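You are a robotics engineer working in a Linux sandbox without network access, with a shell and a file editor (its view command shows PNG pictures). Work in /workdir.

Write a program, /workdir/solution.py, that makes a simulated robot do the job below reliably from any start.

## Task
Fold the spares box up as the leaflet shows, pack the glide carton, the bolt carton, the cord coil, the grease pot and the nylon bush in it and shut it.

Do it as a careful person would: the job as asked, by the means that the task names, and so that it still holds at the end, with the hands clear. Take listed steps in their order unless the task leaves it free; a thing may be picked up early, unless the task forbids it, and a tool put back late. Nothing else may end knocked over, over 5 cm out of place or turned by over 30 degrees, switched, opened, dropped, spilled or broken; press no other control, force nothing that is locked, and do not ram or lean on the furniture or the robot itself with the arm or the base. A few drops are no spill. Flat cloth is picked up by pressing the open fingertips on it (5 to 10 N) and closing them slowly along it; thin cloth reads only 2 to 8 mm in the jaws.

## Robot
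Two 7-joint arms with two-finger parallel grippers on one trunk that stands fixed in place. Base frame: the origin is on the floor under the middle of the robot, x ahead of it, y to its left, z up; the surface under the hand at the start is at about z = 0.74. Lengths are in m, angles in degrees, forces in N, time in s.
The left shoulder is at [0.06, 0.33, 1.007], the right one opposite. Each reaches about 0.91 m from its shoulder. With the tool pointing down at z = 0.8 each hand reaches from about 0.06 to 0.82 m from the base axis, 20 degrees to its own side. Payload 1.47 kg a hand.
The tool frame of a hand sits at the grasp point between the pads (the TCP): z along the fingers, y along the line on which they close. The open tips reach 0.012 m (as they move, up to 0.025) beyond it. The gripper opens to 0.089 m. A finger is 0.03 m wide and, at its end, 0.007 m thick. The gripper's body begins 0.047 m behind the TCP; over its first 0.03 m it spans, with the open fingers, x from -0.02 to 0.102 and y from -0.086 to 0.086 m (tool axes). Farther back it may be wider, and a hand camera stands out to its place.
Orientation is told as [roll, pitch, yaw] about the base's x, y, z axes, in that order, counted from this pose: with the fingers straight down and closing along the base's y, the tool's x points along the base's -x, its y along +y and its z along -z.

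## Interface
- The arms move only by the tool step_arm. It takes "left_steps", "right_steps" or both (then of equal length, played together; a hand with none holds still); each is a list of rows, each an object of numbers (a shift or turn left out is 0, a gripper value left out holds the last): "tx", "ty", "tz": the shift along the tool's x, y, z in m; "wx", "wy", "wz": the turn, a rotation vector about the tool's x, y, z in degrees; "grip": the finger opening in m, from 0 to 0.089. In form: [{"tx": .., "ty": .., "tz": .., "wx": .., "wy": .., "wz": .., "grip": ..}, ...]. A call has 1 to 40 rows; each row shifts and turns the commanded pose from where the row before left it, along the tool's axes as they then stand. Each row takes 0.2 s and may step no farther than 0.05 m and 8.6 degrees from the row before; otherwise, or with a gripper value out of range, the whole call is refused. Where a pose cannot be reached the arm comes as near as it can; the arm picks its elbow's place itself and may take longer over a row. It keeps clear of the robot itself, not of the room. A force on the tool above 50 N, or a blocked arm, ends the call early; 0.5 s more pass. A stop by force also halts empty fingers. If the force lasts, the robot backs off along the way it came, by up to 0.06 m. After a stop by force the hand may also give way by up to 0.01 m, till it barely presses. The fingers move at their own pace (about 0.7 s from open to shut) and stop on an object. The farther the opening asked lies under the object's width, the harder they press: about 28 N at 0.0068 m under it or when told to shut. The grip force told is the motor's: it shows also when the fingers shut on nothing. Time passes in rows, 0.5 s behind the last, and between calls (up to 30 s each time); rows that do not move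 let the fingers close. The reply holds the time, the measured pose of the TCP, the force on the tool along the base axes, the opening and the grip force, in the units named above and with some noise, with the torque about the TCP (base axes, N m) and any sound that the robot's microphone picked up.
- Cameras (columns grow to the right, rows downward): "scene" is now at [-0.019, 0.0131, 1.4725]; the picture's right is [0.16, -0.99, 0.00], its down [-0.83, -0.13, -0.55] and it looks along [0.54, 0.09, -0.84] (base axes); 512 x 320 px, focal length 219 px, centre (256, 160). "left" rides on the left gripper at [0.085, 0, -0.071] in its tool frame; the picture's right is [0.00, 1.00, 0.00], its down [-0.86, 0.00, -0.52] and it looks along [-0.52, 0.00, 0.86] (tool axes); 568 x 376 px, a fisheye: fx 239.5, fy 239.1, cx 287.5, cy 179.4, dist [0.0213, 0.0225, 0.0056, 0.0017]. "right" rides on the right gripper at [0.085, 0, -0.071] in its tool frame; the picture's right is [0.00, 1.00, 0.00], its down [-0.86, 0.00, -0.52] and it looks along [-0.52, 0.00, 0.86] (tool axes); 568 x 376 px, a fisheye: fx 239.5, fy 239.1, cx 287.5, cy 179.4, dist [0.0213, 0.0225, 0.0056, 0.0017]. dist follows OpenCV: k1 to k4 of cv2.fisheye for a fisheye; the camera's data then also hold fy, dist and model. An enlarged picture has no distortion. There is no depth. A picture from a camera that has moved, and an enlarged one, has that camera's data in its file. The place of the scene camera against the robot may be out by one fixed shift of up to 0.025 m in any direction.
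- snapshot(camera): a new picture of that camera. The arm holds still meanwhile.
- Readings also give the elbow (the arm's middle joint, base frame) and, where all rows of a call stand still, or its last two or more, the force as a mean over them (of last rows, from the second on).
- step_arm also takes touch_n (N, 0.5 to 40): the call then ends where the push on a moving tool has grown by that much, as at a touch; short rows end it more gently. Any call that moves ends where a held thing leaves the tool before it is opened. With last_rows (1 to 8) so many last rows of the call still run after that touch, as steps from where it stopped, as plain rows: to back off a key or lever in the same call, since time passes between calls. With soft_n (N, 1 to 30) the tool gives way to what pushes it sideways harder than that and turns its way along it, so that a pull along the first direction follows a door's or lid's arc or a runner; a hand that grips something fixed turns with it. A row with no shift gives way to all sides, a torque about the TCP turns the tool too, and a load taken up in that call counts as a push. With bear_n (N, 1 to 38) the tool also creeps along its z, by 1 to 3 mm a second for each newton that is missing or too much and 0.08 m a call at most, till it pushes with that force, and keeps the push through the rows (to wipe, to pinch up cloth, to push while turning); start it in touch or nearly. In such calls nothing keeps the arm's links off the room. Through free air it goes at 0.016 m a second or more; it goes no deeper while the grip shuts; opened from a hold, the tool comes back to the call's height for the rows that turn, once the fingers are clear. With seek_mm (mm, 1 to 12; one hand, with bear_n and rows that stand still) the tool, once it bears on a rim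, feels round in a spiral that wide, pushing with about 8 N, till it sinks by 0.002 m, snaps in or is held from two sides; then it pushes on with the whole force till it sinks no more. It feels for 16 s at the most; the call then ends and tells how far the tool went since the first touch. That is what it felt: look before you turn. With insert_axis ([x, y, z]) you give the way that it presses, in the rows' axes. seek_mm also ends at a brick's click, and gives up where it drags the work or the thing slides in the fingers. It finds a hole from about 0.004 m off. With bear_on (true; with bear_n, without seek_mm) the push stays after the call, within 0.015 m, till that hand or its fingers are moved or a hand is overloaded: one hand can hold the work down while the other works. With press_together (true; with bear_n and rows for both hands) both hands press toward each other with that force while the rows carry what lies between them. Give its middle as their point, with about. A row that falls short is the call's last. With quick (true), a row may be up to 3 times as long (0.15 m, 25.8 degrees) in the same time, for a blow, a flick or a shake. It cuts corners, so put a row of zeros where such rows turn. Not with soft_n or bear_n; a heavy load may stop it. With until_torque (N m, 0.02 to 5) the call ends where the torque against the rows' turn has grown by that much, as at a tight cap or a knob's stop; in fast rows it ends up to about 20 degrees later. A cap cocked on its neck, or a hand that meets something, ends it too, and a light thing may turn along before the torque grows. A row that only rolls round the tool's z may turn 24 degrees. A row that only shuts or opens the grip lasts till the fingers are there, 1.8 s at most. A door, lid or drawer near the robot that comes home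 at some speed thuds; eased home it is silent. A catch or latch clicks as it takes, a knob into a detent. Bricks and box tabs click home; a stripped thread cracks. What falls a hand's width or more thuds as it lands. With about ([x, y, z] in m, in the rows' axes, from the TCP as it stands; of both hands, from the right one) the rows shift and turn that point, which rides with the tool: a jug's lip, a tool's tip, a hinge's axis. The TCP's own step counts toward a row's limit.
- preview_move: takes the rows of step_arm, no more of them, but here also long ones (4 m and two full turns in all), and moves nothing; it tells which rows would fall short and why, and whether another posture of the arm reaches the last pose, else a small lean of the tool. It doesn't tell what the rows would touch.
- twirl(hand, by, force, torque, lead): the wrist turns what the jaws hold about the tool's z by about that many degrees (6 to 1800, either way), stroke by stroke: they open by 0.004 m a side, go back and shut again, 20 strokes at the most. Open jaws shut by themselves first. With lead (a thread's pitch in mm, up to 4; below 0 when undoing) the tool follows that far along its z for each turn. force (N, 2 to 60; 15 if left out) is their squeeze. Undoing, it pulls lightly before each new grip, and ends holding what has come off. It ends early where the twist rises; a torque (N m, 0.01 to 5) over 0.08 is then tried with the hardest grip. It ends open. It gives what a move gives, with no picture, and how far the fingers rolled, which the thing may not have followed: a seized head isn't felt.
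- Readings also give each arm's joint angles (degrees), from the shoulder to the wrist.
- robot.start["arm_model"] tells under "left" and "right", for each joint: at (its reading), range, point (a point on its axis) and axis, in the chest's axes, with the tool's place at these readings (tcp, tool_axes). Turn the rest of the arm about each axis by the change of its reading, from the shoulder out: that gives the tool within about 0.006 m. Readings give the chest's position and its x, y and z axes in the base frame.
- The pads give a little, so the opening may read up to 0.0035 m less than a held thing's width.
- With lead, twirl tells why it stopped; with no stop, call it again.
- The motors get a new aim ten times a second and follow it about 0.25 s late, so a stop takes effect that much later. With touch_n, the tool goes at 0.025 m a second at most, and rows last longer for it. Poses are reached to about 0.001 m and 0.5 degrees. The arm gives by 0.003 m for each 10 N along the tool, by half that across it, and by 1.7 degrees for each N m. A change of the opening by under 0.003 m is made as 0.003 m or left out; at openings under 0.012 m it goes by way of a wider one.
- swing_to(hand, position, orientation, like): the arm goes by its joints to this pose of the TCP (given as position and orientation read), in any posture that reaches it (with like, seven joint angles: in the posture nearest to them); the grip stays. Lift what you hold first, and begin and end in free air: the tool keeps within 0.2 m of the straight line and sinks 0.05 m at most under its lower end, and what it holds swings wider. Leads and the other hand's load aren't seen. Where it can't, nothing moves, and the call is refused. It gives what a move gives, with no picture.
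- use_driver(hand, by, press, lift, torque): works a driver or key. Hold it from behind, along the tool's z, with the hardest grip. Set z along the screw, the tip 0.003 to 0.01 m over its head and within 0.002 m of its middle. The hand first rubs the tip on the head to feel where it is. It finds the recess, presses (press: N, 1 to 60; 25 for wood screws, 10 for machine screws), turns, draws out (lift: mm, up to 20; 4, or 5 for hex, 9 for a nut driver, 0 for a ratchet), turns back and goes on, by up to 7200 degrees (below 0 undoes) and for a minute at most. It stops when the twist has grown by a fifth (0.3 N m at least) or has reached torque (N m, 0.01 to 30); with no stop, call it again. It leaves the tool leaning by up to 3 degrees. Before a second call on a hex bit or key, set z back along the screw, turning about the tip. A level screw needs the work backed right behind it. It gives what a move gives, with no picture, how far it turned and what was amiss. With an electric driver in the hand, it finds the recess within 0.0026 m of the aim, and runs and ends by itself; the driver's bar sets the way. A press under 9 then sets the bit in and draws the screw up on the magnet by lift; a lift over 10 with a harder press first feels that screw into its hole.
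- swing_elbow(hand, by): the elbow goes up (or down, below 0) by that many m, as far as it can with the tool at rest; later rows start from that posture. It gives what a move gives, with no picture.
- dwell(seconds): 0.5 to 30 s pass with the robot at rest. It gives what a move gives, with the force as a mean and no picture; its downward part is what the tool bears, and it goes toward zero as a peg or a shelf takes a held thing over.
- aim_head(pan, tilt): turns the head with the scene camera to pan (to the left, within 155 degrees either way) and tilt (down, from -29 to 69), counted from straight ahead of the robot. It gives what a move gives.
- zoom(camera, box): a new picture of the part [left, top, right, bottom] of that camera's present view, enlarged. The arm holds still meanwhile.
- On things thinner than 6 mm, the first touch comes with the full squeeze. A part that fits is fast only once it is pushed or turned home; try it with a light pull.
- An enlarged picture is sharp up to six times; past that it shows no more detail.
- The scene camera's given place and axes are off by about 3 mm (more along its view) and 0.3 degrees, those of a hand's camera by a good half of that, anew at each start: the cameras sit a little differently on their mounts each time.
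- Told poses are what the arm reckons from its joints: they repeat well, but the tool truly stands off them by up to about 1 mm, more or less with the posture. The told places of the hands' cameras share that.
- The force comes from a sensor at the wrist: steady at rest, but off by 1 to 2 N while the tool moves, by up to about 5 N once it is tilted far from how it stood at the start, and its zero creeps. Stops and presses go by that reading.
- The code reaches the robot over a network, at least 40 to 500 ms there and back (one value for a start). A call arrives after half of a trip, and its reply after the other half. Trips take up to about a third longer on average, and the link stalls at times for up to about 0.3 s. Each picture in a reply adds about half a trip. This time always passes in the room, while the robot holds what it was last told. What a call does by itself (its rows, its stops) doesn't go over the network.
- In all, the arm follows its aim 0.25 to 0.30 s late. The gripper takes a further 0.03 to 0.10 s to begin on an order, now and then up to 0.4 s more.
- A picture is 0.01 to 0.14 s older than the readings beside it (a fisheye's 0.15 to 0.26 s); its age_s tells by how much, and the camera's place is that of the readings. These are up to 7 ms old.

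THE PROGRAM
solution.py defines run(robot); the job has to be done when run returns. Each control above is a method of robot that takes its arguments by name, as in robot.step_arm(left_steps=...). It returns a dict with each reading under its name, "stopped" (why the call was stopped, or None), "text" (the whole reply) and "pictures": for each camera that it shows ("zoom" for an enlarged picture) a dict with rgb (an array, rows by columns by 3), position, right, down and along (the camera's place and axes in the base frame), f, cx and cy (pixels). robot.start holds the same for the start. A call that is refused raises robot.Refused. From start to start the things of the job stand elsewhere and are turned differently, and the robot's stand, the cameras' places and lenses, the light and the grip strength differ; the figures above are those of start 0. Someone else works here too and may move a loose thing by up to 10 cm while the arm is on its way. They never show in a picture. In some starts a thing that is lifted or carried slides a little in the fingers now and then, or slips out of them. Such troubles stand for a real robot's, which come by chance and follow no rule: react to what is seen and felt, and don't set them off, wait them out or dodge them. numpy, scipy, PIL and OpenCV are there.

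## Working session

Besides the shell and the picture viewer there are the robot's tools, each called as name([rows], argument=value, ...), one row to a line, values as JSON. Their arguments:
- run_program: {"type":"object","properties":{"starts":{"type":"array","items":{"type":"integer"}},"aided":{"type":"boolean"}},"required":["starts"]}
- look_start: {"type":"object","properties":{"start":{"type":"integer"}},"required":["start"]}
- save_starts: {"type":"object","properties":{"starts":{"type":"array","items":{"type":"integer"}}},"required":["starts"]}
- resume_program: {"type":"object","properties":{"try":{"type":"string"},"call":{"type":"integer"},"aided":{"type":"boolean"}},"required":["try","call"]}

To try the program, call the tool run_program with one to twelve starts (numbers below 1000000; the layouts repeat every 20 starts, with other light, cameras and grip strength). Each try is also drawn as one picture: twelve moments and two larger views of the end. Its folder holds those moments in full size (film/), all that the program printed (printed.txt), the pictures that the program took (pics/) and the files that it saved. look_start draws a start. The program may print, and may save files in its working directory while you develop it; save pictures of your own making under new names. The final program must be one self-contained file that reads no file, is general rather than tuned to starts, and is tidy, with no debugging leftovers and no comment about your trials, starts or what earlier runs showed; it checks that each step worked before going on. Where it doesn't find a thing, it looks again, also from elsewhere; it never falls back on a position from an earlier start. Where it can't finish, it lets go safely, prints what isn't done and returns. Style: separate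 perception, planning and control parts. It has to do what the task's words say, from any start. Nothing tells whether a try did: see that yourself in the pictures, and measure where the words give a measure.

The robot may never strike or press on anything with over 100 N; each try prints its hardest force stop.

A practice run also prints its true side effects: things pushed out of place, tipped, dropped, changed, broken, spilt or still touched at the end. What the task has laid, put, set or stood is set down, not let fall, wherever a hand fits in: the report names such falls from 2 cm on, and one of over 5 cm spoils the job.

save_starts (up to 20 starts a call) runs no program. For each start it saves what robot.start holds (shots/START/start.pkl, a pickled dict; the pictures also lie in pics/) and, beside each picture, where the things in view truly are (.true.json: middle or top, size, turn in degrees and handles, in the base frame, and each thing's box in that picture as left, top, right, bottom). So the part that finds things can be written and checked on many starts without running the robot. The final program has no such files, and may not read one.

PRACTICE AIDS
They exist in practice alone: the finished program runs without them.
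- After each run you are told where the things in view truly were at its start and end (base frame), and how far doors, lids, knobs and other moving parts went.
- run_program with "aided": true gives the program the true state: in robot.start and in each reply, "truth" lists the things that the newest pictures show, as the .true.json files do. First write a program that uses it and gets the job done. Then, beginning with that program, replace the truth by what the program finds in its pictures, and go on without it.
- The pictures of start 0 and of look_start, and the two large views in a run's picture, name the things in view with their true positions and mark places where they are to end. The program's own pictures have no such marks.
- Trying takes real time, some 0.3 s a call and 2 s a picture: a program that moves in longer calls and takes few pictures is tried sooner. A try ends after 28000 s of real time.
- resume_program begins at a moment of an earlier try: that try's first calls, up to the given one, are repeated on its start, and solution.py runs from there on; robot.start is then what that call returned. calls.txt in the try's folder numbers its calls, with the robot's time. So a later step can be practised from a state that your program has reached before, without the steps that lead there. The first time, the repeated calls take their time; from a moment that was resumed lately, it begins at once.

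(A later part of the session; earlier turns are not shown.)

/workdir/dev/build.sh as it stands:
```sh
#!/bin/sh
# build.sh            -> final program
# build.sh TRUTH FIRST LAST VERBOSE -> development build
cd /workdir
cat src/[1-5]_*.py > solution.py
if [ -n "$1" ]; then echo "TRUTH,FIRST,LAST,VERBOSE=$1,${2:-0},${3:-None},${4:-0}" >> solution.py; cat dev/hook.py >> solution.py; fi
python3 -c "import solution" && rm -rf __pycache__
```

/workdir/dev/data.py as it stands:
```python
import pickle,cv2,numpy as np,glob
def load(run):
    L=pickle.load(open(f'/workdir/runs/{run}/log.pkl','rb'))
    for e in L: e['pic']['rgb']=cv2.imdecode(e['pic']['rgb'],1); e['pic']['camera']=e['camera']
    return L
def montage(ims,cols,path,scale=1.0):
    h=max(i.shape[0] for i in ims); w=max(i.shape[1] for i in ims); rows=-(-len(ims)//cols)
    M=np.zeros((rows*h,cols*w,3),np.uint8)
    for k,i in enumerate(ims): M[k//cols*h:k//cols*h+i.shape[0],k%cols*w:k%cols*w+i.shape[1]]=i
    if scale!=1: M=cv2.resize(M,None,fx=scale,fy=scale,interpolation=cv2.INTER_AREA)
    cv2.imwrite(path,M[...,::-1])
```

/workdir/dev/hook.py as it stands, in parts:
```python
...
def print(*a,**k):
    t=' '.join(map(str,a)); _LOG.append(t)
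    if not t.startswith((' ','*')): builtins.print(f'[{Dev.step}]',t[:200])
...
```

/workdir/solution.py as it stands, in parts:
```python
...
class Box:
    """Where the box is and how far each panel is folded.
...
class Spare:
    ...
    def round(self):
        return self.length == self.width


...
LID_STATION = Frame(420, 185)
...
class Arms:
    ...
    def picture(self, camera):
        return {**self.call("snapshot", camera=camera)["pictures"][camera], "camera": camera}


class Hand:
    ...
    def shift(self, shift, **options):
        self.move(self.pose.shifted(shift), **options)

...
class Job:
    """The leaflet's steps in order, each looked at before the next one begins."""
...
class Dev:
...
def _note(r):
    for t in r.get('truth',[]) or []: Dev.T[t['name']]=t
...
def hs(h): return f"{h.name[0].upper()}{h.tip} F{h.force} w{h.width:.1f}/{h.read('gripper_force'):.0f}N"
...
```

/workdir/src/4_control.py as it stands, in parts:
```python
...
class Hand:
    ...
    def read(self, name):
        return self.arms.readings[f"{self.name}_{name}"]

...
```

run_program(starts=[0,1,5,8,13,16], aided=true)

```text
start 0: the program ran to its end; ended at 68 s after 39 calls; force stops 0; side effects: none; picture: runs/045_start0/film.png
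truly, at the start (base frame, m): spares box middle [0.467, 0.153, 0.741], turned -64.0 degrees; glide carton middle [0.457, -0.06, 0.759], turned -84.0 degrees; spares box inside top [0.468, 0.154, 0.743], turned -64.0 degrees; bolt carton middle [0.467, -0.152, 0.759], turned -84.0 degrees; cord coil middle [0.546, -0.096, 0.758], turned -84.0 degrees; grease pot middle [0.373, -0.069, 0.759], turned -84.0 degrees; nylon bush middle [0.382, -0.158, 0.759], turned -84.0 degrees; spares box left side middle [0.417, 0.253, 0.741], turned to 0.0 degrees (shut 90.0, open 0.0); spares box back wall middle [0.555, 0.197, 0.741], turned to -0.0 degrees (shut 90.0, open 0.0); spares box left back ear middle [0.505, 0.296, 0.741], turned to 0.0 degrees (shut 90.0, open 0.0); spares box front wall middle [0.379, 0.11, 0.741], turned to -0.0 degrees (shut 90.0, open 0.0); spares box left front ear middle [0.328, 0.208, 0.741], turned to -0.0 degrees (shut 90.0, open 0.0); spares box right side middle [0.516, 0.054, 0.741], turned to 0.0 degrees (shut 90.0, open 0.0); spares box wall top middle [0.354, 0.097, 0.741], turned to -0.0 degrees (shut 90.0, open 0.0); spares box right back ear middle [0.603, 0.098, 0.741], turned to 0.0 degrees (shut 90.0, open 0.0); spares box inner wall middle [0.33, 0.086, 0.741], turned to -0.0 degrees (shut 90.0, open 0.0)
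truly, at the end (base frame, m): spares box middle [0.467, 0.153, 0.741], turned -64.0 degrees; glide carton middle [0.457, -0.06, 0.759], turned -83.0 degrees; spares box inside top [0.468, 0.154, 0.743], turned -64.0 degrees; bolt carton middle [0.467, -0.152, 0.759], turned -84.0 degrees; cord coil middle [0.546, -0.096, 0.758], turned -83.0 degrees; grease pot middle [0.373, -0.069, 0.759], turned -84.0 degrees; nylon bush middle [0.383, -0.159, 0.759], turned -85.0 degrees; spares board middle [0.462, -0.105, 0.744], turned -84.0 degrees; spares box right front ear middle [0.426, 0.01, 0.741], turned to -0.0 degrees (shut 90.0, open 0.0); spares box right side middle [0.516, 0.054, 0.741], turned to 0.0 degrees (shut 90.0, open 0.0); spares box left back ear middle [0.505, 0.296, 0.741], turned to 0.0 degrees (shut 90.0, open 0.0); spares box wall top middle [0.354, 0.097, 0.741], turned to -0.0 degrees (shut 90.0, open 0.0); spares box inner wall middle [0.33, 0.086, 0.741], turned to -0.0 degrees (shut 90.0, open 0.0); spares box front wall middle [0.379, 0.11, 0.741], turned to -0.0 degrees (shut 90.0, open 0.0); spares box left side middle [0.417, 0.253, 0.741], turned to 0.0 degrees (shut 90.0, open 0.0); spares box right back ear middle [0.603, 0.098, 0.741], turned to 0.0 degrees (shut 90.0, open 0.0)
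truly, parts that move: spares box left side turns from 90 (shut) to 0 (open) degrees: 0 at the start, 0 to 0 on the way, 0 at the end; spares box back wall turns from 90 (shut) to 0 (open) degrees: -0 at the start, -0 to -0 on the way, -0 at the end; spares box left back ear turns from 90 (shut) to 0 (open) degrees: 0 at the start, 0 to 0 on the way, 0 at the end; spares box front wall turns from 90 (shut) to 0 (open) degrees: -0 at the start, -0 to -0 on the way, -0 at the end; spares box left front ear turns from 90 (shut) to 0 (open) degrees: -0 at the start, -0 to -0 on the way, -0 at the end; spares box right side turns from 90 (shut) to 0 (open) degrees: 0 at the start, 0 to 0 on the way, 0 at the end; spares box wall top turns from 90 (shut) to 0 (open) degrees: -0 at the start, -0 to -0 on the way, -0 at the end; spares box right back ear turns from 90 (shut) to 0 (open) degrees: 0 at the start, 0 to 0 on the way, 0 at the end

start 1: the program ran to its end; ended at 67 s after 39 calls; force stops 0; side effects: none; picture: runs/045_start1/film.png
truly, at the start (base frame, m): spares box middle [0.47, 0.198, 0.741], turned -77.0 degrees; glide carton middle [0.499, -0.052, 0.759], turned -95.0 degrees; spares box inside top [0.472, 0.199, 0.743], turned -77.0 degrees; bolt carton middle [0.491, -0.144, 0.759], turned -95.0 degrees; cord coil middle [0.58, -0.105, 0.758], turned -95.0 degrees; grease pot middle [0.415, -0.044, 0.759], turned -95.0 degrees; nylon bush middle [0.406, -0.133, 0.759], turned -95.0 degrees; spares box back wall middle [0.566, 0.221, 0.741], turned to -0.0 degrees (shut 90.0, open 0.0); spares box left side middle [0.445, 0.306, 0.741], turned to 0.0 degrees (shut 90.0, open 0.0); spares box left back ear middle [0.54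, 0.328, 0.741], turned to 0.0 degrees (shut 90.0, open 0.0); spares box front wall middle [0.375, 0.176, 0.741], turned to -0.0 degrees (shut 90.0, open 0.0); spares box right side middle [0.496, 0.091, 0.741], turned to 0.0 degrees (shut 90.0, open 0.0); spares box wall top middle [0.348, 0.169, 0.741], turned to -0.0 degrees (shut 90.0, open 0.0); spares box left front ear middle [0.348, 0.283, 0.741], turned to -0.0 degrees (shut 90.0, open 0.0); spares box right back ear middle [0.591, 0.114, 0.741], turned to 0.0 degrees (shut 90.0, open 0.0); spares box lid middle [0.656, 0.243, 0.741], turned to 0.0 degrees (shut 90.0, open 0.0)
truly, at the end (base frame, m): spares box middle [0.47, 0.198, 0.741], turned -77.0 degrees; glide carton middle [0.499, -0.052, 0.759], turned -94.0 degrees; spares box inside top [0.472, 0.199, 0.743], turned -77.0 degrees; bolt carton middle [0.491, -0.144, 0.759], turned -95.0 degrees; cord coil middle [0.581, -0.104, 0.758], turned -96.0 degrees; grease pot middle [0.416, -0.044, 0.759], turned -95.0 degrees; nylon bush middle [0.406, -0.133, 0.759], turned -95.0 degrees; spares board middle [0.495, -0.097, 0.744], turned -95.0 degrees; spares box right front ear middle [0.399, 0.068, 0.741], turned to -0.0 degrees (shut 90.0, open 0.0); spares box right side middle [0.496, 0.091, 0.741], turned to 0.0 degrees (shut 90.0, open 0.0); spares box left side middle [0.445, 0.306, 0.741], turned to 0.0 degrees (shut 90.0, open 0.0); spares box left back ear middle [0.54, 0.328, 0.741], turned to 0.0 degrees (shut 90.0, open 0.0); spares box left front ear middle [0.348, 0.283, 0.741], turned to -0.0 degrees (shut 90.0, open 0.0); spares box right back ear middle [0.591, 0.114, 0.741], turned to 0.0 degrees (shut 90.0, open 0.0); spares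 box left lid wing middle [0.636, 0.341, 0.741], turned to 0.0 degrees (shut 90.0, open 0.0); spares box back wall middle [0.566, 0.221, 0.741], turned to -0.0 degrees (shut 90.0, open 0.0)
truly, parts that move: spares box back wall turns from 90 (shut) to 0 (open) degrees: -0 at the start, -0 to -0 on the way, -0 at the end; spares box left side turns from 90 (shut) to 0 (open) degrees: 0 at the start, 0 to 0 on the way, 0 at the end; spares box left back ear turns from 90 (shut) to 0 (open) degrees: 0 at the start, 0 to 0 on the way, 0 at the end; spares box front wall turns from 90 (shut) to 0 (open) degrees: -0 at the start, -0 to -0 on the way, -0 at the end; spares box right side turns from 90 (shut) to 0 (open) degrees: 0 at the start, 0 to 0 on the way, 0 at the end; spares box wall top turns from 90 (shut) to 0 (open) degrees: -0 at the start, -0 to -0 on the way, -0 at the end; spares box left front ear turns from 90 (shut) to 0 (open) degrees: -0 at the start, -0 to -0 on the way, -0 at the end; spares box right back ear turns from 90 (shut) to 0 (open) degrees: 0 at the start, 0 to 0 on the way, 0 at the end

start 5: the program ran to its end; ended at 69 s after 39 calls; force stops 0; side effects: none; picture: runs/045_start5/film.png
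truly, at the start (base frame, m): spares box middle [0.538, 0.222, 0.741], turned -77.0 degrees; glide carton middle [0.475, -0.053, 0.759], turned -95.0 degrees; spares box inside top [0.54, 0.223, 0.743], turned -77.0 degrees; bolt carton middle [0.467, -0.146, 0.759], turned -95.0 degrees; cord coil middle [0.556, -0.105, 0.758], turned -95.0 degrees; grease pot middle [0.39, -0.046, 0.759], turned -95.0 degrees; nylon bush middle [0.383, -0.136, 0.759], turned -95.0 degrees; spares box wall top middle [0.416, 0.194, 0.741], turned to -0.0 degrees (shut 90.0, open 0.0); spares box front wall middle [0.442, 0.2, 0.741], turned to -0.0 degrees (shut 90.0, open 0.0); spares box inner wall middle [0.389, 0.188, 0.741], turned to 0.0 degrees (shut 90.0, open 0.0); spares box right front ear middle [0.465, 0.092, 0.741], turned to -0.0 degrees (shut 90.0, open 0.0); spares box left front ear middle [0.416, 0.308, 0.741], turned to -0.0 degrees (shut 90.0, open 0.0); spares box right side middle [0.563, 0.114, 0.741], turned to 0.0 degrees (shut 90.0, open 0.0); spares board middle [0.471, -0.098, 0.744], turned -95.0 degrees; spares box left side middle [0.514, 0.33, 0.741], turned to 0.0 degrees (shut 90.0, open 0.0); spares box back wall middle [0.634, 0.244, 0.741], turned to -0.0 degrees (shut 90.0, open 0.0)
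truly, at the end (base frame, m): spares box middle [0.538, 0.222, 0.741], turned -77.0 degrees; glide carton middle [0.475, -0.053, 0.759], turned -95.0 degrees; spares box inside top [0.54, 0.223, 0.743], turned -77.0 degrees; bolt carton middle [0.467, -0.146, 0.759], turned -97.0 degrees; cord coil middle [0.557, -0.105, 0.758], turned -95.0 degrees; grease pot middle [0.391, -0.046, 0.759], turned -95.0 degrees; nylon bush middle [0.383, -0.136, 0.759], turned -94.0 degrees; spares board middle [0.471, -0.098, 0.744], turned -95.0 degrees; spares box right front ear middle [0.465, 0.092, 0.741], turned to -0.0 degrees (shut 90.0, open 0.0); spares box left front ear middle [0.416, 0.308, 0.741], turned to -0.0 degrees (shut 90.0, open 0.0); spares box left side middle [0.514, 0.33, 0.741], turned to 0.0 degrees (shut 90.0, open 0.0); spares box right side middle [0.563, 0.114, 0.741], turned to 0.0 degrees (shut 90.0, open 0.0); spares box left back ear middle [0.609, 0.351, 0.741], turned to 0.0 degrees (shut 90.0, open 0.0); spares box front wall middle [0.442, 0.2, 0.741], turned to -0.0 degrees (shut 90.0, open 0.0); spares box wall top middle [0.416, 0.194, 0.741], turned to -0.0 degrees (shut 90.0, open 0.0); spares box inner wall middle [0.389, 0.188, 0.741], turned to 0.0 degrees (shut 90.0, open 0.0)
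truly, parts that move: spares box wall top turns from 90 (shut) to 0 (open) degrees: -0 at the start, -0 to -0 on the way, -0 at the end; spares box front wall turns from 90 (shut) to 0 (open) degrees: -0 at the start, -0 to -0 on the way, -0 at the end; spares box inner wall turns from 90 (shut) to 0 (open) degrees: 0 at the start, 0 to 0 on the way, 0 at the end; spares box right front ear turns from 90 (shut) to 0 (open) degrees: -0 at the start, -0 to -0 on the way, -0 at the end; spares box left front ear turns from 90 (shut) to 0 (open) degrees: -0 at the start, -0 to -0 on the way, -0 at the end; spares box right side turns from 90 (shut) to 0 (open) degrees: 0 at the start, 0 to 0 on the way, 0 at the end; spares box left side turns from 90 (shut) to 0 (open) degrees: 0 at the start, 0 to 0 on the way, 0 at the end; spares box back wall turns from 90 (shut) to 0 (open) degrees: -0 at the start, -0 to -0 on the way, -0 at the end

start 8: the program ran to its end; ended at 60 s after 39 calls; force stops 0; side effects: none; picture: runs/045_start8/film.png
truly, at the start (base frame, m): spares box middle [0.452, 0.189, 0.741], turned -102.0 degrees; glide carton middle [0.491, -0.051, 0.759], turned -88.0 degrees; spares box inside top [0.453, 0.189, 0.743], turned -102.0 degrees; bolt carton middle [0.494, -0.144, 0.759], turned -88.0 degrees; cord coil middle [0.577, -0.093, 0.758], turned -88.0 degrees; grease pot middle [0.406, -0.054, 0.759], turned -88.0 degrees; nylon bush middle [0.409, -0.144, 0.759], turned -88.0 degrees; spares box left back ear middle [0.57, 0.277, 0.741], turned to 0.0 degrees (shut 90.0, open 0.0); spares board middle [0.492, -0.096, 0.744], turned -88.0 degrees; spares box left side middle [0.474, 0.298, 0.741], turned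 to 0.0 degrees (shut 90.0, open 0.0); spares box left lid wing middle [0.662, 0.248, 0.741], turned to 0.0 degrees (shut 90.0, open 0.0); spares box back wall middle [0.548, 0.169, 0.741], turned to -0.0 degrees (shut 90.0, open 0.0); spares box lid middle [0.639, 0.15, 0.741], turned to -0.0 degrees (shut 90.0, open 0.0); spares box left front ear middle [0.376, 0.318, 0.741], turned to -0.0 degrees (shut 90.0, open 0.0); spares box lid flap middle [0.726, 0.132, 0.741], turned to 0.0 degrees (shut 90.0, open 0.0); spares box front wall middle [0.356, 0.209, 0.741], turned to -0.0 degrees (shut 90.0, open 0.0)
truly, at the end (base frame, m): spares box middle [0.452, 0.189, 0.741], turned -102.0 degrees; glide carton middle [0.491, -0.051, 0.759], turned -88.0 degrees; spares box inside top [0.453, 0.189, 0.743], turned -102.0 degrees; bolt carton middle [0.494, -0.144, 0.759], turned -88.0 degrees; cord coil middle [0.577, -0.093, 0.758], turned -88.0 degrees; grease pot middle [0.406, -0.086, 0.769], turned -42.0 degrees; nylon bush middle [0.409, -0.144, 0.759], turned -88.0 degrees; spares board middle [0.492, -0.096, 0.744], turned -88.0 degrees; spares box right back ear middle [0.525, 0.061, 0.741], turned to 0.0 degrees (shut 90.0, open 0.0); spares box right lid wing middle [0.622, 0.052, 0.741], turned to 0.0 degrees (shut 90.0, open 0.0); spares box right side middle [0.429, 0.081, 0.741], turned to 0.0 degrees (shut 90.0, open 0.0); spares box left front ear middle [0.376, 0.318, 0.741], turned to -0.0 degrees (shut 90.0, open 0.0); spares box left side middle [0.474, 0.298, 0.741], turned to 0.0 degrees (shut 90.0, open 0.0); spares box right front ear middle [0.332, 0.101, 0.741], turned to -0.0 degrees (shut 90.0, open 0.0); spares box left back ear middle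 [0.57, 0.277, 0.741], turned to 0.0 degrees (shut 90.0, open 0.0); spares box front wall middle [0.356, 0.209, 0.741], turned to -0.0 degrees (shut 90.0, open 0.0)
truly, parts that move: spares box left back ear turns from 90 (shut) to 0 (open) degrees: 0 at the start, 0 to 0 on the way, 0 at the end; spares box left side turns from 90 (shut) to 0 (open) degrees: 0 at the start, 0 to 0 on the way, 0 at the end; spares box left lid wing turns from 90 (shut) to 0 (open) degrees: 0 at the start, 0 to 0 on the way, 0 at the end; spares box back wall turns from 90 (shut) to 0 (open) degrees: -0 at the start, -0 to -0 on the way, -0 at the end; spares box lid turns from 90 (shut) to 0 (open) degrees: -0 at the start, -0 to -0 on the way, -0 at the end; spares box left front ear turns from 90 (shut) to 0 (open) degrees: -0 at the start, -0 to -0 on the way, -0 at the end; spares box lid flap turns from 90 (shut) to 0 (open) degrees: 0 at the start, 0 to 0 on the way, 0 at the end; spares box front wall turns from 90 (shut) to 0 (open) degrees: -0 at the start, -0 to -0 on the way, -0 at the end

start 13: the program ran to its end; ended at 70 s after 39 calls; force stops 0; side effects: none; picture: runs/045_start13/film.png
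truly, at the start (base frame, m): spares box middle [0.494, 0.22, 0.741], turned -86.0 degrees; glide carton middle [0.5, -0.052, 0.759], turned -93.0 degrees; spares box inside top [0.496, 0.22, 0.743], turned -86.0 degrees; bolt carton middle [0.495, -0.145, 0.759], turned -93.0 degrees; cord coil middle [0.583, -0.102, 0.758], turned -93.0 degrees; grease pot middle [0.415, -0.047, 0.759], turned -93.0 degrees; nylon bush middle [0.41, -0.137, 0.759], turned -93.0 degrees; spares box front wall middle [0.396, 0.214, 0.741], turned to -0.0 degrees (shut 90.0, open 0.0); spares box wall top middle [0.368, 0.213, 0.741], turned to -0.0 degrees (shut 90.0, open 0.0); spares box inner wall middle [0.342, 0.211, 0.741], turned to 0.0 degrees (shut 90.0, open 0.0); spares box right front ear middle [0.401, 0.104, 0.741], turned to -0.0 degrees (shut 90.0, open 0.0); spares box left front ear middle [0.387, 0.324, 0.741], turned to -0.0 degrees (shut 90.0, open 0.0); spares box right side middle [0.501, 0.11, 0.741], turned to 0.0 degrees (shut 90.0, open 0.0); spares box left side middle [0.487, 0.331, 0.741], turned to 0.0 degrees (shut 90.0, open 0.0); spares board middle [0.498, -0.097, 0.744], turned -93.0 degrees; spares box back wall middle [0.592, 0.226, 0.741], turned to -0.0 degrees (shut 90.0, open 0.0)
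truly, at the end (base frame, m): spares box middle [0.494, 0.22, 0.741], turned -86.0 degrees; glide carton middle [0.5, -0.052, 0.759], turned -93.0 degrees; spares box inside top [0.496, 0.22, 0.743], turned -86.0 degrees; bolt carton middle [0.495, -0.145, 0.759], turned -93.0 degrees; cord coil middle [0.584, -0.101, 0.758], turned -93.0 degrees; grease pot middle [0.416, -0.048, 0.759], turned -93.0 degrees; nylon bush middle [0.411, -0.137, 0.759], turned -93.0 degrees; spares board middle [0.498, -0.097, 0.744], turned -93.0 degrees; spares box left front ear middle [0.387, 0.324, 0.741], turned to -0.0 degrees (shut 90.0, open 0.0); spares box left side middle [0.487, 0.331, 0.741], turned to 0.0 degrees (shut 90.0, open 0.0); spares box right side middle [0.501, 0.11, 0.741], turned to 0.0 degrees (shut 90.0, open 0.0); spares box right front ear middle [0.401, 0.104, 0.741], turned to -0.0 degrees (shut 90.0, open 0.0); spares box right back ear middle [0.598, 0.116, 0.741], turned to 0.0 degrees (shut 90.0, open 0.0); spares box left back ear middle [0.585, 0.337, 0.741], turned to 0.0 degrees (shut 90.0, open 0.0); spares box front wall middle [0.396, 0.214, 0.741], turned to -0.0 degrees (shut 90.0, open 0.0); spares box wall top middle [0.368, 0.213, 0.741], turned to -0.0 degrees (shut 90.0, open 0.0)
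truly, parts that move: spares box front wall turns from 90 (shut) to 0 (open) degrees: -0 at the start, -0 to -0 on the way, -0 at the end; spares box wall top turns from 90 (shut) to 0 (open) degrees: -0 at the start, -0 to -0 on the way, -0 at the end; spares box inner wall turns from 90 (shut) to 0 (open) degrees: 0 at the start, 0 to 0 on the way, 0 at the end; spares box right front ear turns from 90 (shut) to 0 (open) degrees: -0 at the start, -0 to -0 on the way, -0 at the end; spares box left front ear turns from 90 (shut) to 0 (open) degrees: -0 at the start, -0 to -0 on the way, -0 at the end; spares box right side turns from 90 (shut) to 0 (open) degrees: 0 at the start, 0 to 0 on the way, 0 at the end; spares box left side turns from 90 (shut) to 0 (open) degrees: 0 at the start, 0 to 0 on the way, 0 at the end; spares box back wall turns from 90 (shut) to 0 (open) degrees: -0 at the start, -0 to -0 on the way, -0 at the end

start 16: the program ran to its end; ended at 61 s after 39 calls; force stops 0; side effects: none; picture: runs/045_start16/film.png
truly, at the start (base frame, m): spares box middle [0.512, 0.21, 0.741], turned -101.0 degrees; glide carton middle [0.492, -0.056, 0.759], turned -91.0 degrees; spares box inside top [0.514, 0.21, 0.743], turned -101.0 degrees; bolt carton middle [0.49, -0.149, 0.759], turned -91.0 degrees; cord coil middle [0.576, -0.103, 0.758], turned -91.0 degrees; grease pot middle [0.407, -0.054, 0.759], turned -91.0 degrees; nylon bush middle [0.405, -0.144, 0.759], turned -91.0 degrees; spares box right front ear middle [0.392, 0.121, 0.741], turned to -0.0 degrees (shut 90.0, open 0.0); spares box right side middle [0.49, 0.102, 0.741], turned to 0.0 degrees (shut 90.0, open 0.0); spares box front wall middle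 [0.416, 0.23, 0.741], turned to -0.0 degrees (shut 90.0, open 0.0); spares box wall top middle [0.389, 0.235, 0.741], turned to -0.0 degrees (shut 90.0, open 0.0); spares box inner wall middle [0.362, 0.24, 0.741], turned to 0.0 degrees (shut 90.0, open 0.0); spares box right back ear middle [0.586, 0.083, 0.741], turned to 0.0 degrees (shut 90.0, open 0.0); spares box back wall middle [0.608, 0.191, 0.741], turned to -0.0 degrees (shut 90.0, open 0.0); spares box left front ear middle [0.436, 0.338, 0.741], turned to -0.0 degrees (shut 90.0, open 0.0); spares box left side middle [0.534, 0.319, 0.741], turned to 0.0 degrees (shut 90.0, open 0.0)
truly, at the end (base frame, m): spares box middle [0.512, 0.21, 0.741], turned -101.0 degrees; glide carton middle [0.492, -0.055, 0.759], turned -91.0 degrees; spares box inside top [0.514, 0.21, 0.743], turned -101.0 degrees; bolt carton middle [0.49, -0.148, 0.759], turned -91.0 degrees; cord coil middle [0.576, -0.103, 0.758], turned -91.0 degrees; grease pot middle [0.407, -0.054, 0.759], turned -92.0 degrees; nylon bush middle [0.406, -0.144, 0.759], turned -90.0 degrees; spares board middle [0.491, -0.101, 0.744], turned -91.0 degrees; spares box left front ear middle [0.436, 0.338, 0.741], turned to -0.0 degrees (shut 90.0, open 0.0); spares box right side middle [0.49, 0.102, 0.741], turned to 0.0 degrees (shut 90.0, open 0.0); spares box right back ear middle [0.586, 0.083, 0.741], turned to 0.0 degrees (shut 90.0, open 0.0); spares box left side middle [0.534, 0.319, 0.741], turned to 0.0 degrees (shut 90.0, open 0.0); spares box right front ear middle [0.392, 0.121, 0.741], turned to -0.0 degrees (shut 90.0, open 0.0); spares box wall top middle [0.389, 0.235, 0.741], turned to -0.0 degrees (shut 90.0, open 0.0);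 spares box inner wall middle [0.362, 0.24, 0.741], turned to 0.0 degrees (shut 90.0, open 0.0); spares box right lid wing middle [0.683, 0.074, 0.741], turned to 0.0 degrees (shut 90.0, open 0.0)
truly, parts that move: spares box right front ear turns from 90 (shut) to 0 (open) degrees: -0 at the start, -0 to -0 on the way, -0 at the end; spares box right side turns from 90 (shut) to 0 (open) degrees: 0 at the start, 0 to 0 on the way, 0 at the end; spares box front wall turns from 90 (shut) to 0 (open) degrees: -0 at the start, -0 to -0 on the way, -0 at the end; spares box wall top turns from 90 (shut) to 0 (open) degrees: -0 at the start, -0 to -0 on the way, -0 at the end; spares box inner wall turns from 90 (shut) to 0 (open) degrees: 0 at the start, 0 to 0 on the way, 0 at the end; spares box right back ear turns from 90 (shut) to 0 (open) degrees: 0 at the start, 0 to 0 on the way, 0 at the end; spares box back wall turns from 90 (shut) to 0 (open) degrees: -0 at the start, -0 to -0 on the way, -0 at the end; spares box left front ear turns from 90 (shut) to 0 (open) degrees: -0 at the start, -0 to -0 on the way, -0 at the end
```

```bash
cd /workdir && cat runs/045_start8/log.txt runs/045_start0/log.txt | cut -c1-150; python3 - <<'E'
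exec(open('/workdir/dev/pv.py').read())
L=load('045_start8')
for e in L: print(e['call'],e['tool'],e['camera'],{k:(v['centre'],v['yaw'],v['tilt']) for k,v in e['truth'].items() if k in('grease pot',)})
ims=[e['pic']['rgb'] for e in L if e['tool']=='snapshot' and e['camera']=='right']
montage(ims,3,'/tmp/v.png')
L=load('045_start1'); ims=[cv2.resize(e['pic']['rgb'],(340,340)) for e in L if e['tool']=='zoom']; montage(ims,5,'/tmp/z.png')
E
```

```text
  grip (10,) R[ -14.  -238.    18.2] F[ 0.3 -0.3  0. ] w10.1/0N
  grip (58,) R[ -14.2 -238.    18.4] F[-0.1 -0.3 -0.1] w57.7/0N
  grip (10,) R[ 156.8 -277.2   17.9] F[-0.2  0.  -0.1] w52.5/28N
  grip (68,) R[ 156.5 -277.    17.5] F[ 0.1 -0.1  0.1] w68.3/0N
  grip (10,) R[ -11.5 -329.    18.2] F[-0.1  0.1  0.2] w33.9/28N
  grip (58,) R[ -11.1 -329.    18.3] F[0.  0.1 0.2] w58.1/0N
  grip (10,) R[  70.8 -236.1   16.8] F[-0.1 -0.5 -0.9] w59.2/28N
  grip (76,) R[  71.  -236.1   17.3] F[-0.3 -0.5 -0.6] w75.9/0N
  grip (10,) R[  74.1 -329.5   17.9] F[-0.1 -0.2 -0.8] w54.9/28N
  grip (71,) R[  74.5 -329.3   18.5] F[-0.2 -0.1  0. ] w71.1/0N
  grip (10,) R[ -46.4 -253.6   17.4] F[ 0.3 -0.1  0.2] w41.7/28N
  grip (58,) R[ -46.6 -254.2   16.7] F[ 0.  -0.1  0.1] w58.0/0N
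  grip (10,) R[ 125.3 -280.5   19.1] F[-0.1  0.   0. ] w52.0/28N
  grip (68,) R[ 125.4 -281.5   18.6] F[-0.2  0.   0.2] w68.0/0N
  grip (10,) R[ -37.5 -343.5   18.3] F[0.1 0.  0.1] w33.7/28N
  grip (58,) R[ -37.5 -343.4   19.2] F[-0.1  0.   0. ] w57.6/0N
  grip (10,) R[  37.8 -245.    18.7] F[ 0.2 -0.1 -0.5] w59.2/28N
  grip (76,) R[  37.7 -245.    18.4] F[ 0.2 -0.3  0. ] w76.0/0N
  grip (10,) R[  47.  -337.4   18. ] F[ 0.  -0.1 -0.5] w54.7/28N
  grip (71,) R[  47.8 -337.1   18.5] F[ 0.1 -0.1  0.3] w71.2/0N
3 snapshot right {'grease pot': ([0.406, -0.054, 0.759], -88.0, 0)}
4 snapshot scene {'grease pot': ([0.406, -0.054, 0.759], -88.0, 0)}
6 snapshot right {'grease pot': ([0.406, -0.054, 0.759], -88.0, 0)}
7 zoom right {'grease pot': ([0.406, -0.054, 0.759], -88.0, 0)}
13 snapshot right {'grease pot': ([0.406, -0.086, 0.769], -42.0, 86)}
14 zoom right {'grease pot': ([0.406, -0.086, 0.769], -42.0, 86)}
20 snapshot right {'grease pot': ([0.406, -0.086, 0.769], -42.0, 86)}
21 zoom right {'grease pot': ([0.406, -0.086, 0.769], -42.0, 86)}
27 snapshot right {'grease pot': ([0.406, -0.086, 0.769], -42.0, 86)}
28 zoom right {'grease pot': ([0.406, -0.086, 0.769], -42.0, 86)}
34 snapshot right {'grease pot': ([0.406, -0.086, 0.769], -42.0, 86)}
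35 zoom right {'grease pot': ([0.406, -0.086, 0.769], -42.0, 86)}
```

View /tmp/v.png

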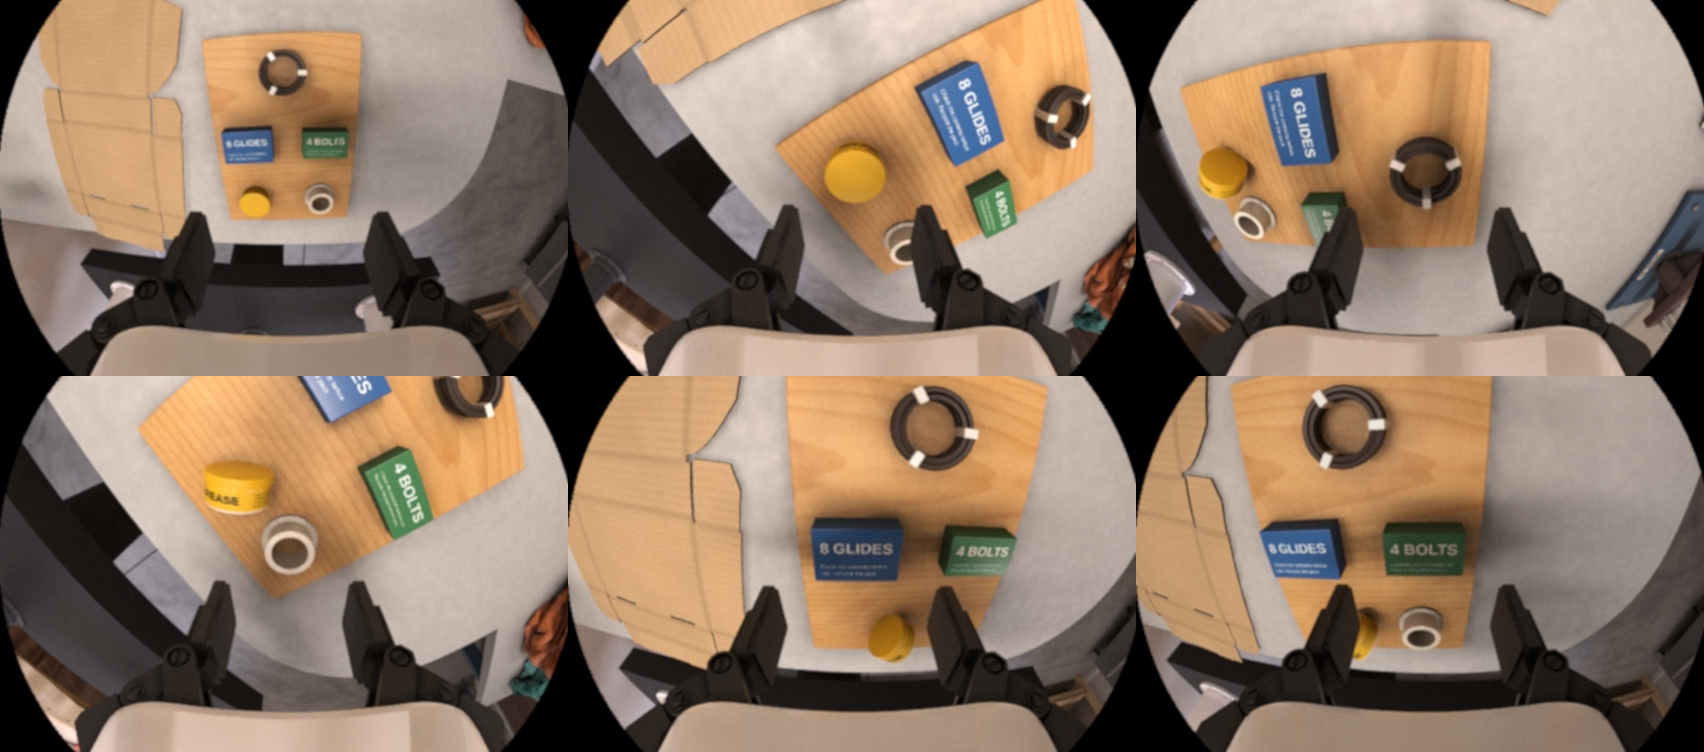

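View /tmp/z.png

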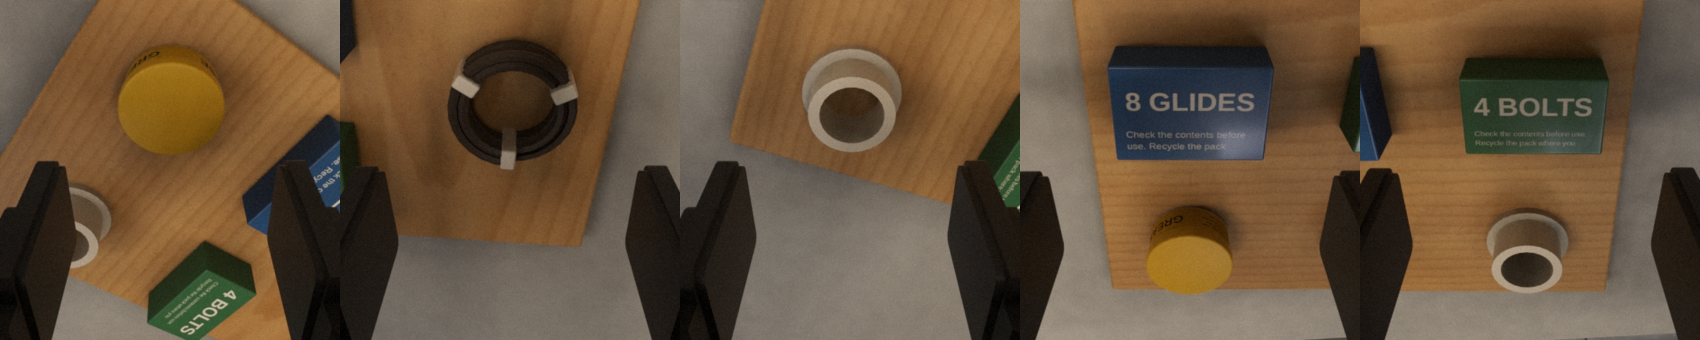

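```bash
cd /workdir && head -14 runs/045_start8/calls.txt | cut -c1-260; ls runs/045_start8 runs/045_start8/film; python3 - <<'E'
exec(open('/workdir/dev/pv.py').read())
L=load('045_start8')
e=L[2]; print(e['read']['right_position'],e['read']['right_orientation'])
im=L[6]['pic']['rgb'][60:220,170:340]
import glob
F=sorted(glob.glob('/workdir/runs/045_start8/film/*'))
print(F)
ims=[cv2.resize(im,None,fx=3,fy=3,interpolation=cv2.INTER_CUBIC)]+[cv2.imread(f)[...,::-1] for f in F[2:4]]
montage(ims,3,'/tmp/v.png')
E
```

```text
1 5.6 s step_arm
2 11.2 s step_arm
3 11.3 s snapshot
4 11.4 s snapshot
5 14.2 s step_arm
6 14.3 s snapshot
7 14.4 s zoom
8 17.5 s step_arm
9 18.9 s step_arm
10 20.3 s step_arm
11 21.3 s step_arm
12 23.8 s step_arm
13 23.8 s snapshot
14 23.9 s zoom
runs/045_start8:
calls.txt
film
film.png
log.pkl
log.txt
pics
printed.txt
solution.py

runs/045_start8/film:
00_0s.png
01_6s.png
02_11s.png
03_11s.png
04_18s.png
05_24s.png
06_30s.png
07_37s.png
08_44s.png
09_50s.png
10_56s.png
11_60s.png
[0.4069, -0.0545, 0.8386] [0.1, -0.1, -120.0]
['/workdir/runs/045_start8/film/00_0s.png', '/workdir/runs/045_start8/film/01_6s.png', '/workdir/runs/045_start8/film/02_11s.png', '/workdir/runs/045_start8/film/03_11s.png', '/workdir/runs/045_start8/film/04_18s.png', '/workdir/runs/045_start8/film/05_24s.png', '/workdir/runs/045_start8/film/06_30s.png', '/workdir/runs/045_start8/film/07_37s.png', '/workdir/runs/045_start8/film/08_44s.png', '/workdir/runs/045_start8/film/09_50s.png', '/workdir/runs/045_start8/film/10_56s.png', '/workdir/runs/045_start8/film/11_60s.png']
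```

View /tmp/v.png

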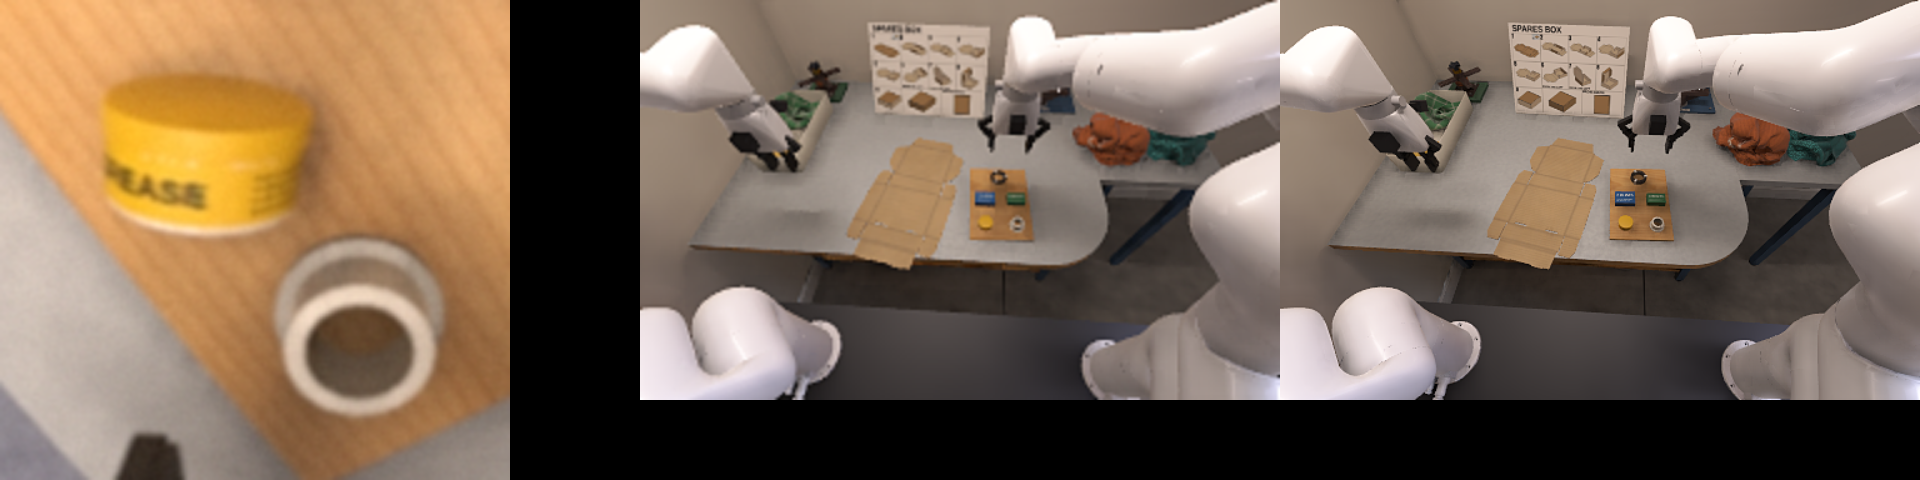

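```bash
cd /workdir && python3 - <<'E'
import cv2,numpy as np
ims=[cv2.resize(cv2.imread(f'runs/045_start8/film/{n}.png')[130:270,260:440],None,fx=3,fy=3,interpolation=cv2.INTER_CUBIC) for n in('03_11s','04_18s','05_24s')]
cv2.imwrite('/tmp/v.png',np.hstack(ims))
E
for s in 1 5 13 16; do head -1 runs/045_start$s/log.txt; done
```

```text
  grip (10,) R[  -4.4 -228.6   17.5] F[0.1 0.1 0.1] w41.7/28N
  grip (10,) R[ -30.3 -230.    17.7] F[0.1 0.1 0. ] w41.6/28N
  grip (10,) R[  -4.  -231.6   17. ] F[ 0.2  0.  -0.4] w41.3/26N
  grip (10,) R[ -11.8 -238.3   17.2] F[0.1 0.2 0.3] w41.6/22N
```

View /tmp/v.png

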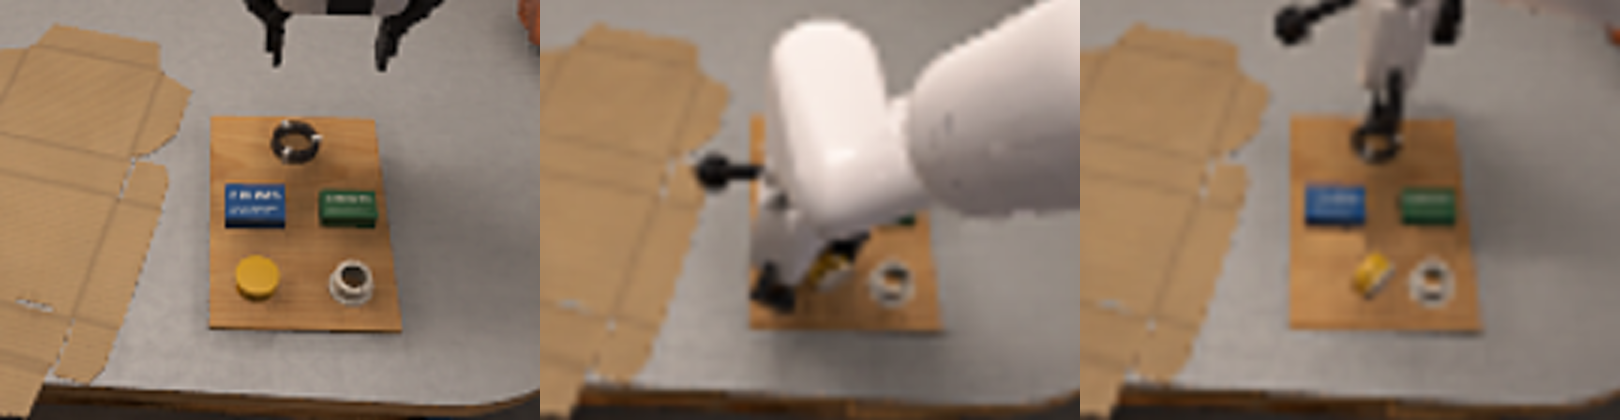

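```bash
cd /workdir && cat > dev/e.py <<'E'
def run(robot):
    job=Dev.job=Job(robot); _note(robot.start); A=job.arms; R=job.right
    A.frame=LID_STATION; job.box=Box(LID_STATION); R.gap=58
    for k in range(12):
        A.picture('right'); t=Dev.last.get('grease pot')
        builtins.print(round(A.readings['clock'],1),hs(R),t and (t['centre'],t['yaw'],t['tilt']))
        if t['tilt']>5: break
        R.shift(-5*Z,settle=2)
E
sh dev/build.sh 1 0 None 0; cat dev/e.py >> solution.py
```

```text
(no output)
```

resume_program(try="045_start8", call=5, aided=true)

```text
start 8: the program ran to its end; ended at 30 s after 24 calls; force stops 0; side effects: none; picture: runs/046_start8/film.png
truly, at the start (base frame, m): spares box middle [0.452, 0.189, 0.741], turned -102.0 degrees; glide carton middle [0.491, -0.051, 0.759], turned -88.0 degrees; spares box inside top [0.453, 0.189, 0.743], turned -102.0 degrees; bolt carton middle [0.494, -0.144, 0.759], turned -88.0 degrees; cord coil middle [0.577, -0.093, 0.758], turned -88.0 degrees; grease pot middle [0.406, -0.054, 0.759], turned -88.0 degrees; nylon bush middle [0.409, -0.144, 0.759], turned -88.0 degrees; spares box left back ear middle [0.57, 0.277, 0.741], turned to 0.0 degrees (shut 90.0, open 0.0); spares board middle [0.492, -0.096, 0.744], turned -88.0 degrees; spares box left side middle [0.474, 0.298, 0.741], turned to 0.0 degrees (shut 90.0, open 0.0); spares box left lid wing middle [0.662, 0.248, 0.741], turned to 0.0 degrees (shut 90.0, open 0.0); spares box back wall middle [0.548, 0.169, 0.741], turned to -0.0 degrees (shut 90.0, open 0.0); spares box lid middle [0.639, 0.15, 0.741], turned to -0.0 degrees (shut 90.0, open 0.0); spares box left front ear middle [0.376, 0.318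, 0.741], turned to -0.0 degrees (shut 90.0, open 0.0); spares box lid flap middle [0.726, 0.132, 0.741], turned to 0.0 degrees (shut 90.0, open 0.0); spares box front wall middle [0.356, 0.209, 0.741], turned to -0.0 degrees (shut 90.0, open 0.0)
truly, at the end (base frame, m): spares box middle [0.452, 0.189, 0.741], turned -102.0 degrees; glide carton middle [0.491, -0.051, 0.759], turned -88.0 degrees; spares box inside top [0.453, 0.189, 0.743], turned -102.0 degrees; bolt carton middle [0.494, -0.144, 0.759], turned -88.0 degrees; cord coil middle [0.577, -0.093, 0.758], turned -88.0 degrees; grease pot middle [0.391, -0.099, 0.759], turned -87.0 degrees; nylon bush middle [0.409, -0.144, 0.759], turned -88.0 degrees; spares board middle [0.492, -0.096, 0.744], turned -88.0 degrees; spares box right side middle [0.429, 0.081, 0.741], turned to 0.0 degrees (shut 90.0, open 0.0); spares box right back ear middle [0.525, 0.061, 0.741], turned to 0.0 degrees (shut 90.0, open 0.0); spares box right front ear middle [0.332, 0.101, 0.741], turned to -0.0 degrees (shut 90.0, open 0.0); spares box right lid wing middle [0.622, 0.052, 0.741], turned to 0.0 degrees (shut 90.0, open 0.0); spares box left front ear middle [0.376, 0.318, 0.741], turned to -0.0 degrees (shut 90.0, open 0.0); spares box back wall middle [0.548, 0.169, 0.741], turned to -0.0 degrees (shut 90.0, open 0.0); spares box front wall middle [0.356, 0.209, 0.741], turned to -0.0 degrees (shut 90.0, open 0.0); spares box left side middle [0.474, 0.298, 0.741], turned to 0.0 degrees (shut 90.0, open 0.0)
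truly, parts that move: spares box left back ear turns from 90 (shut) to 0 (open) degrees: 0 at the start, 0 to 0 on the way, 0 at the end; spares box left side turns from 90 (shut) to 0 (open) degrees: 0 at the start, 0 to 0 on the way, 0 at the end; spares box left lid wing turns from 90 (shut) to 0 (open) degrees: 0 at the start, 0 to 0 on the way, 0 at the end; spares box back wall turns from 90 (shut) to 0 (open) degrees: -0 at the start, -0 to -0 on the way, -0 at the end; spares box lid turns from 90 (shut) to 0 (open) degrees: -0 at the start, -0 to -0 on the way, -0 at the end; spares box left front ear turns from 90 (shut) to 0 (open) degrees: -0 at the start, -0 to -0 on the way, -0 at the end; spares box lid flap turns from 90 (shut) to 0 (open) degrees: 0 at the start, 0 to 0 on the way, 0 at the end; spares box front wall turns from 90 (shut) to 0 (open) degrees: -0 at the start, -0 to -0 on the way, -0 at the end
14.2 R[ -13.1 -239.5   77.3] F[-0.1  0.2  0.1] w58.1/0N ([0.406, -0.054, 0.759], -88.0, 0)
15.5 R[ -13.6 -239.5   72.1] F[0.1 0.  0.2] w58.1/0N ([0.406, -0.054, 0.759], -88.0, 0)
16.8 R[ -13.8 -239.4   67.6] F[-0.1  0.1  0.4] w58.1/0N ([0.408, -0.089, 0.759], -87.0, 0)
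18.1 R[ -13.4 -239.2   62.7] F[-0.2  0.1  0.2] w58.1/0N ([0.408, -0.089, 0.759], -87.0, 0)
19.4 R[ -13.3 -238.8   57.3] F[0.1 0.1 0.5] w58.1/0N ([0.408, -0.089, 0.759], -87.0, 0)
20.7 R[ -13.3 -238.8   52.4] F[0.  0.  0.1] w58.1/0N ([0.408, -0.089, 0.759], -87.0, 0)
22.0 R[ -13.2 -238.9   46.8] F[-0.1 -0.2  0. ] w58.1/0N ([0.408, -0.089, 0.759], -87.0, 0)
23.3 R[ -13.2 -238.5   42.5] F[-0.1  0.   0. ] w58.1/0N ([0.408, -0.089, 0.759], -87.0, 0)
24.6 R[ -13.4 -238.4   37.3] F[0.1 0.1 0.4] w58.1/0N ([0.408, -0.089, 0.759], -87.0, 0)
25.9 R[ -13.6 -238.6   32.5] F[0.3 0.  0.3] w58.1/0N ([0.408, -0.089, 0.759], -87.0, 0)
27.2 R[ -11.8 -237.9   29.3] F[ 0.5 -0.1  3.9] w58.4/1N ([0.409, -0.088, 0.761], -87.0, 5)
28.5 R[ -13.4 -238.6   21.9] F[0.  0.  0.3] w58.1/0N ([0.391, -0.099, 0.759], -87.0, 0)
```

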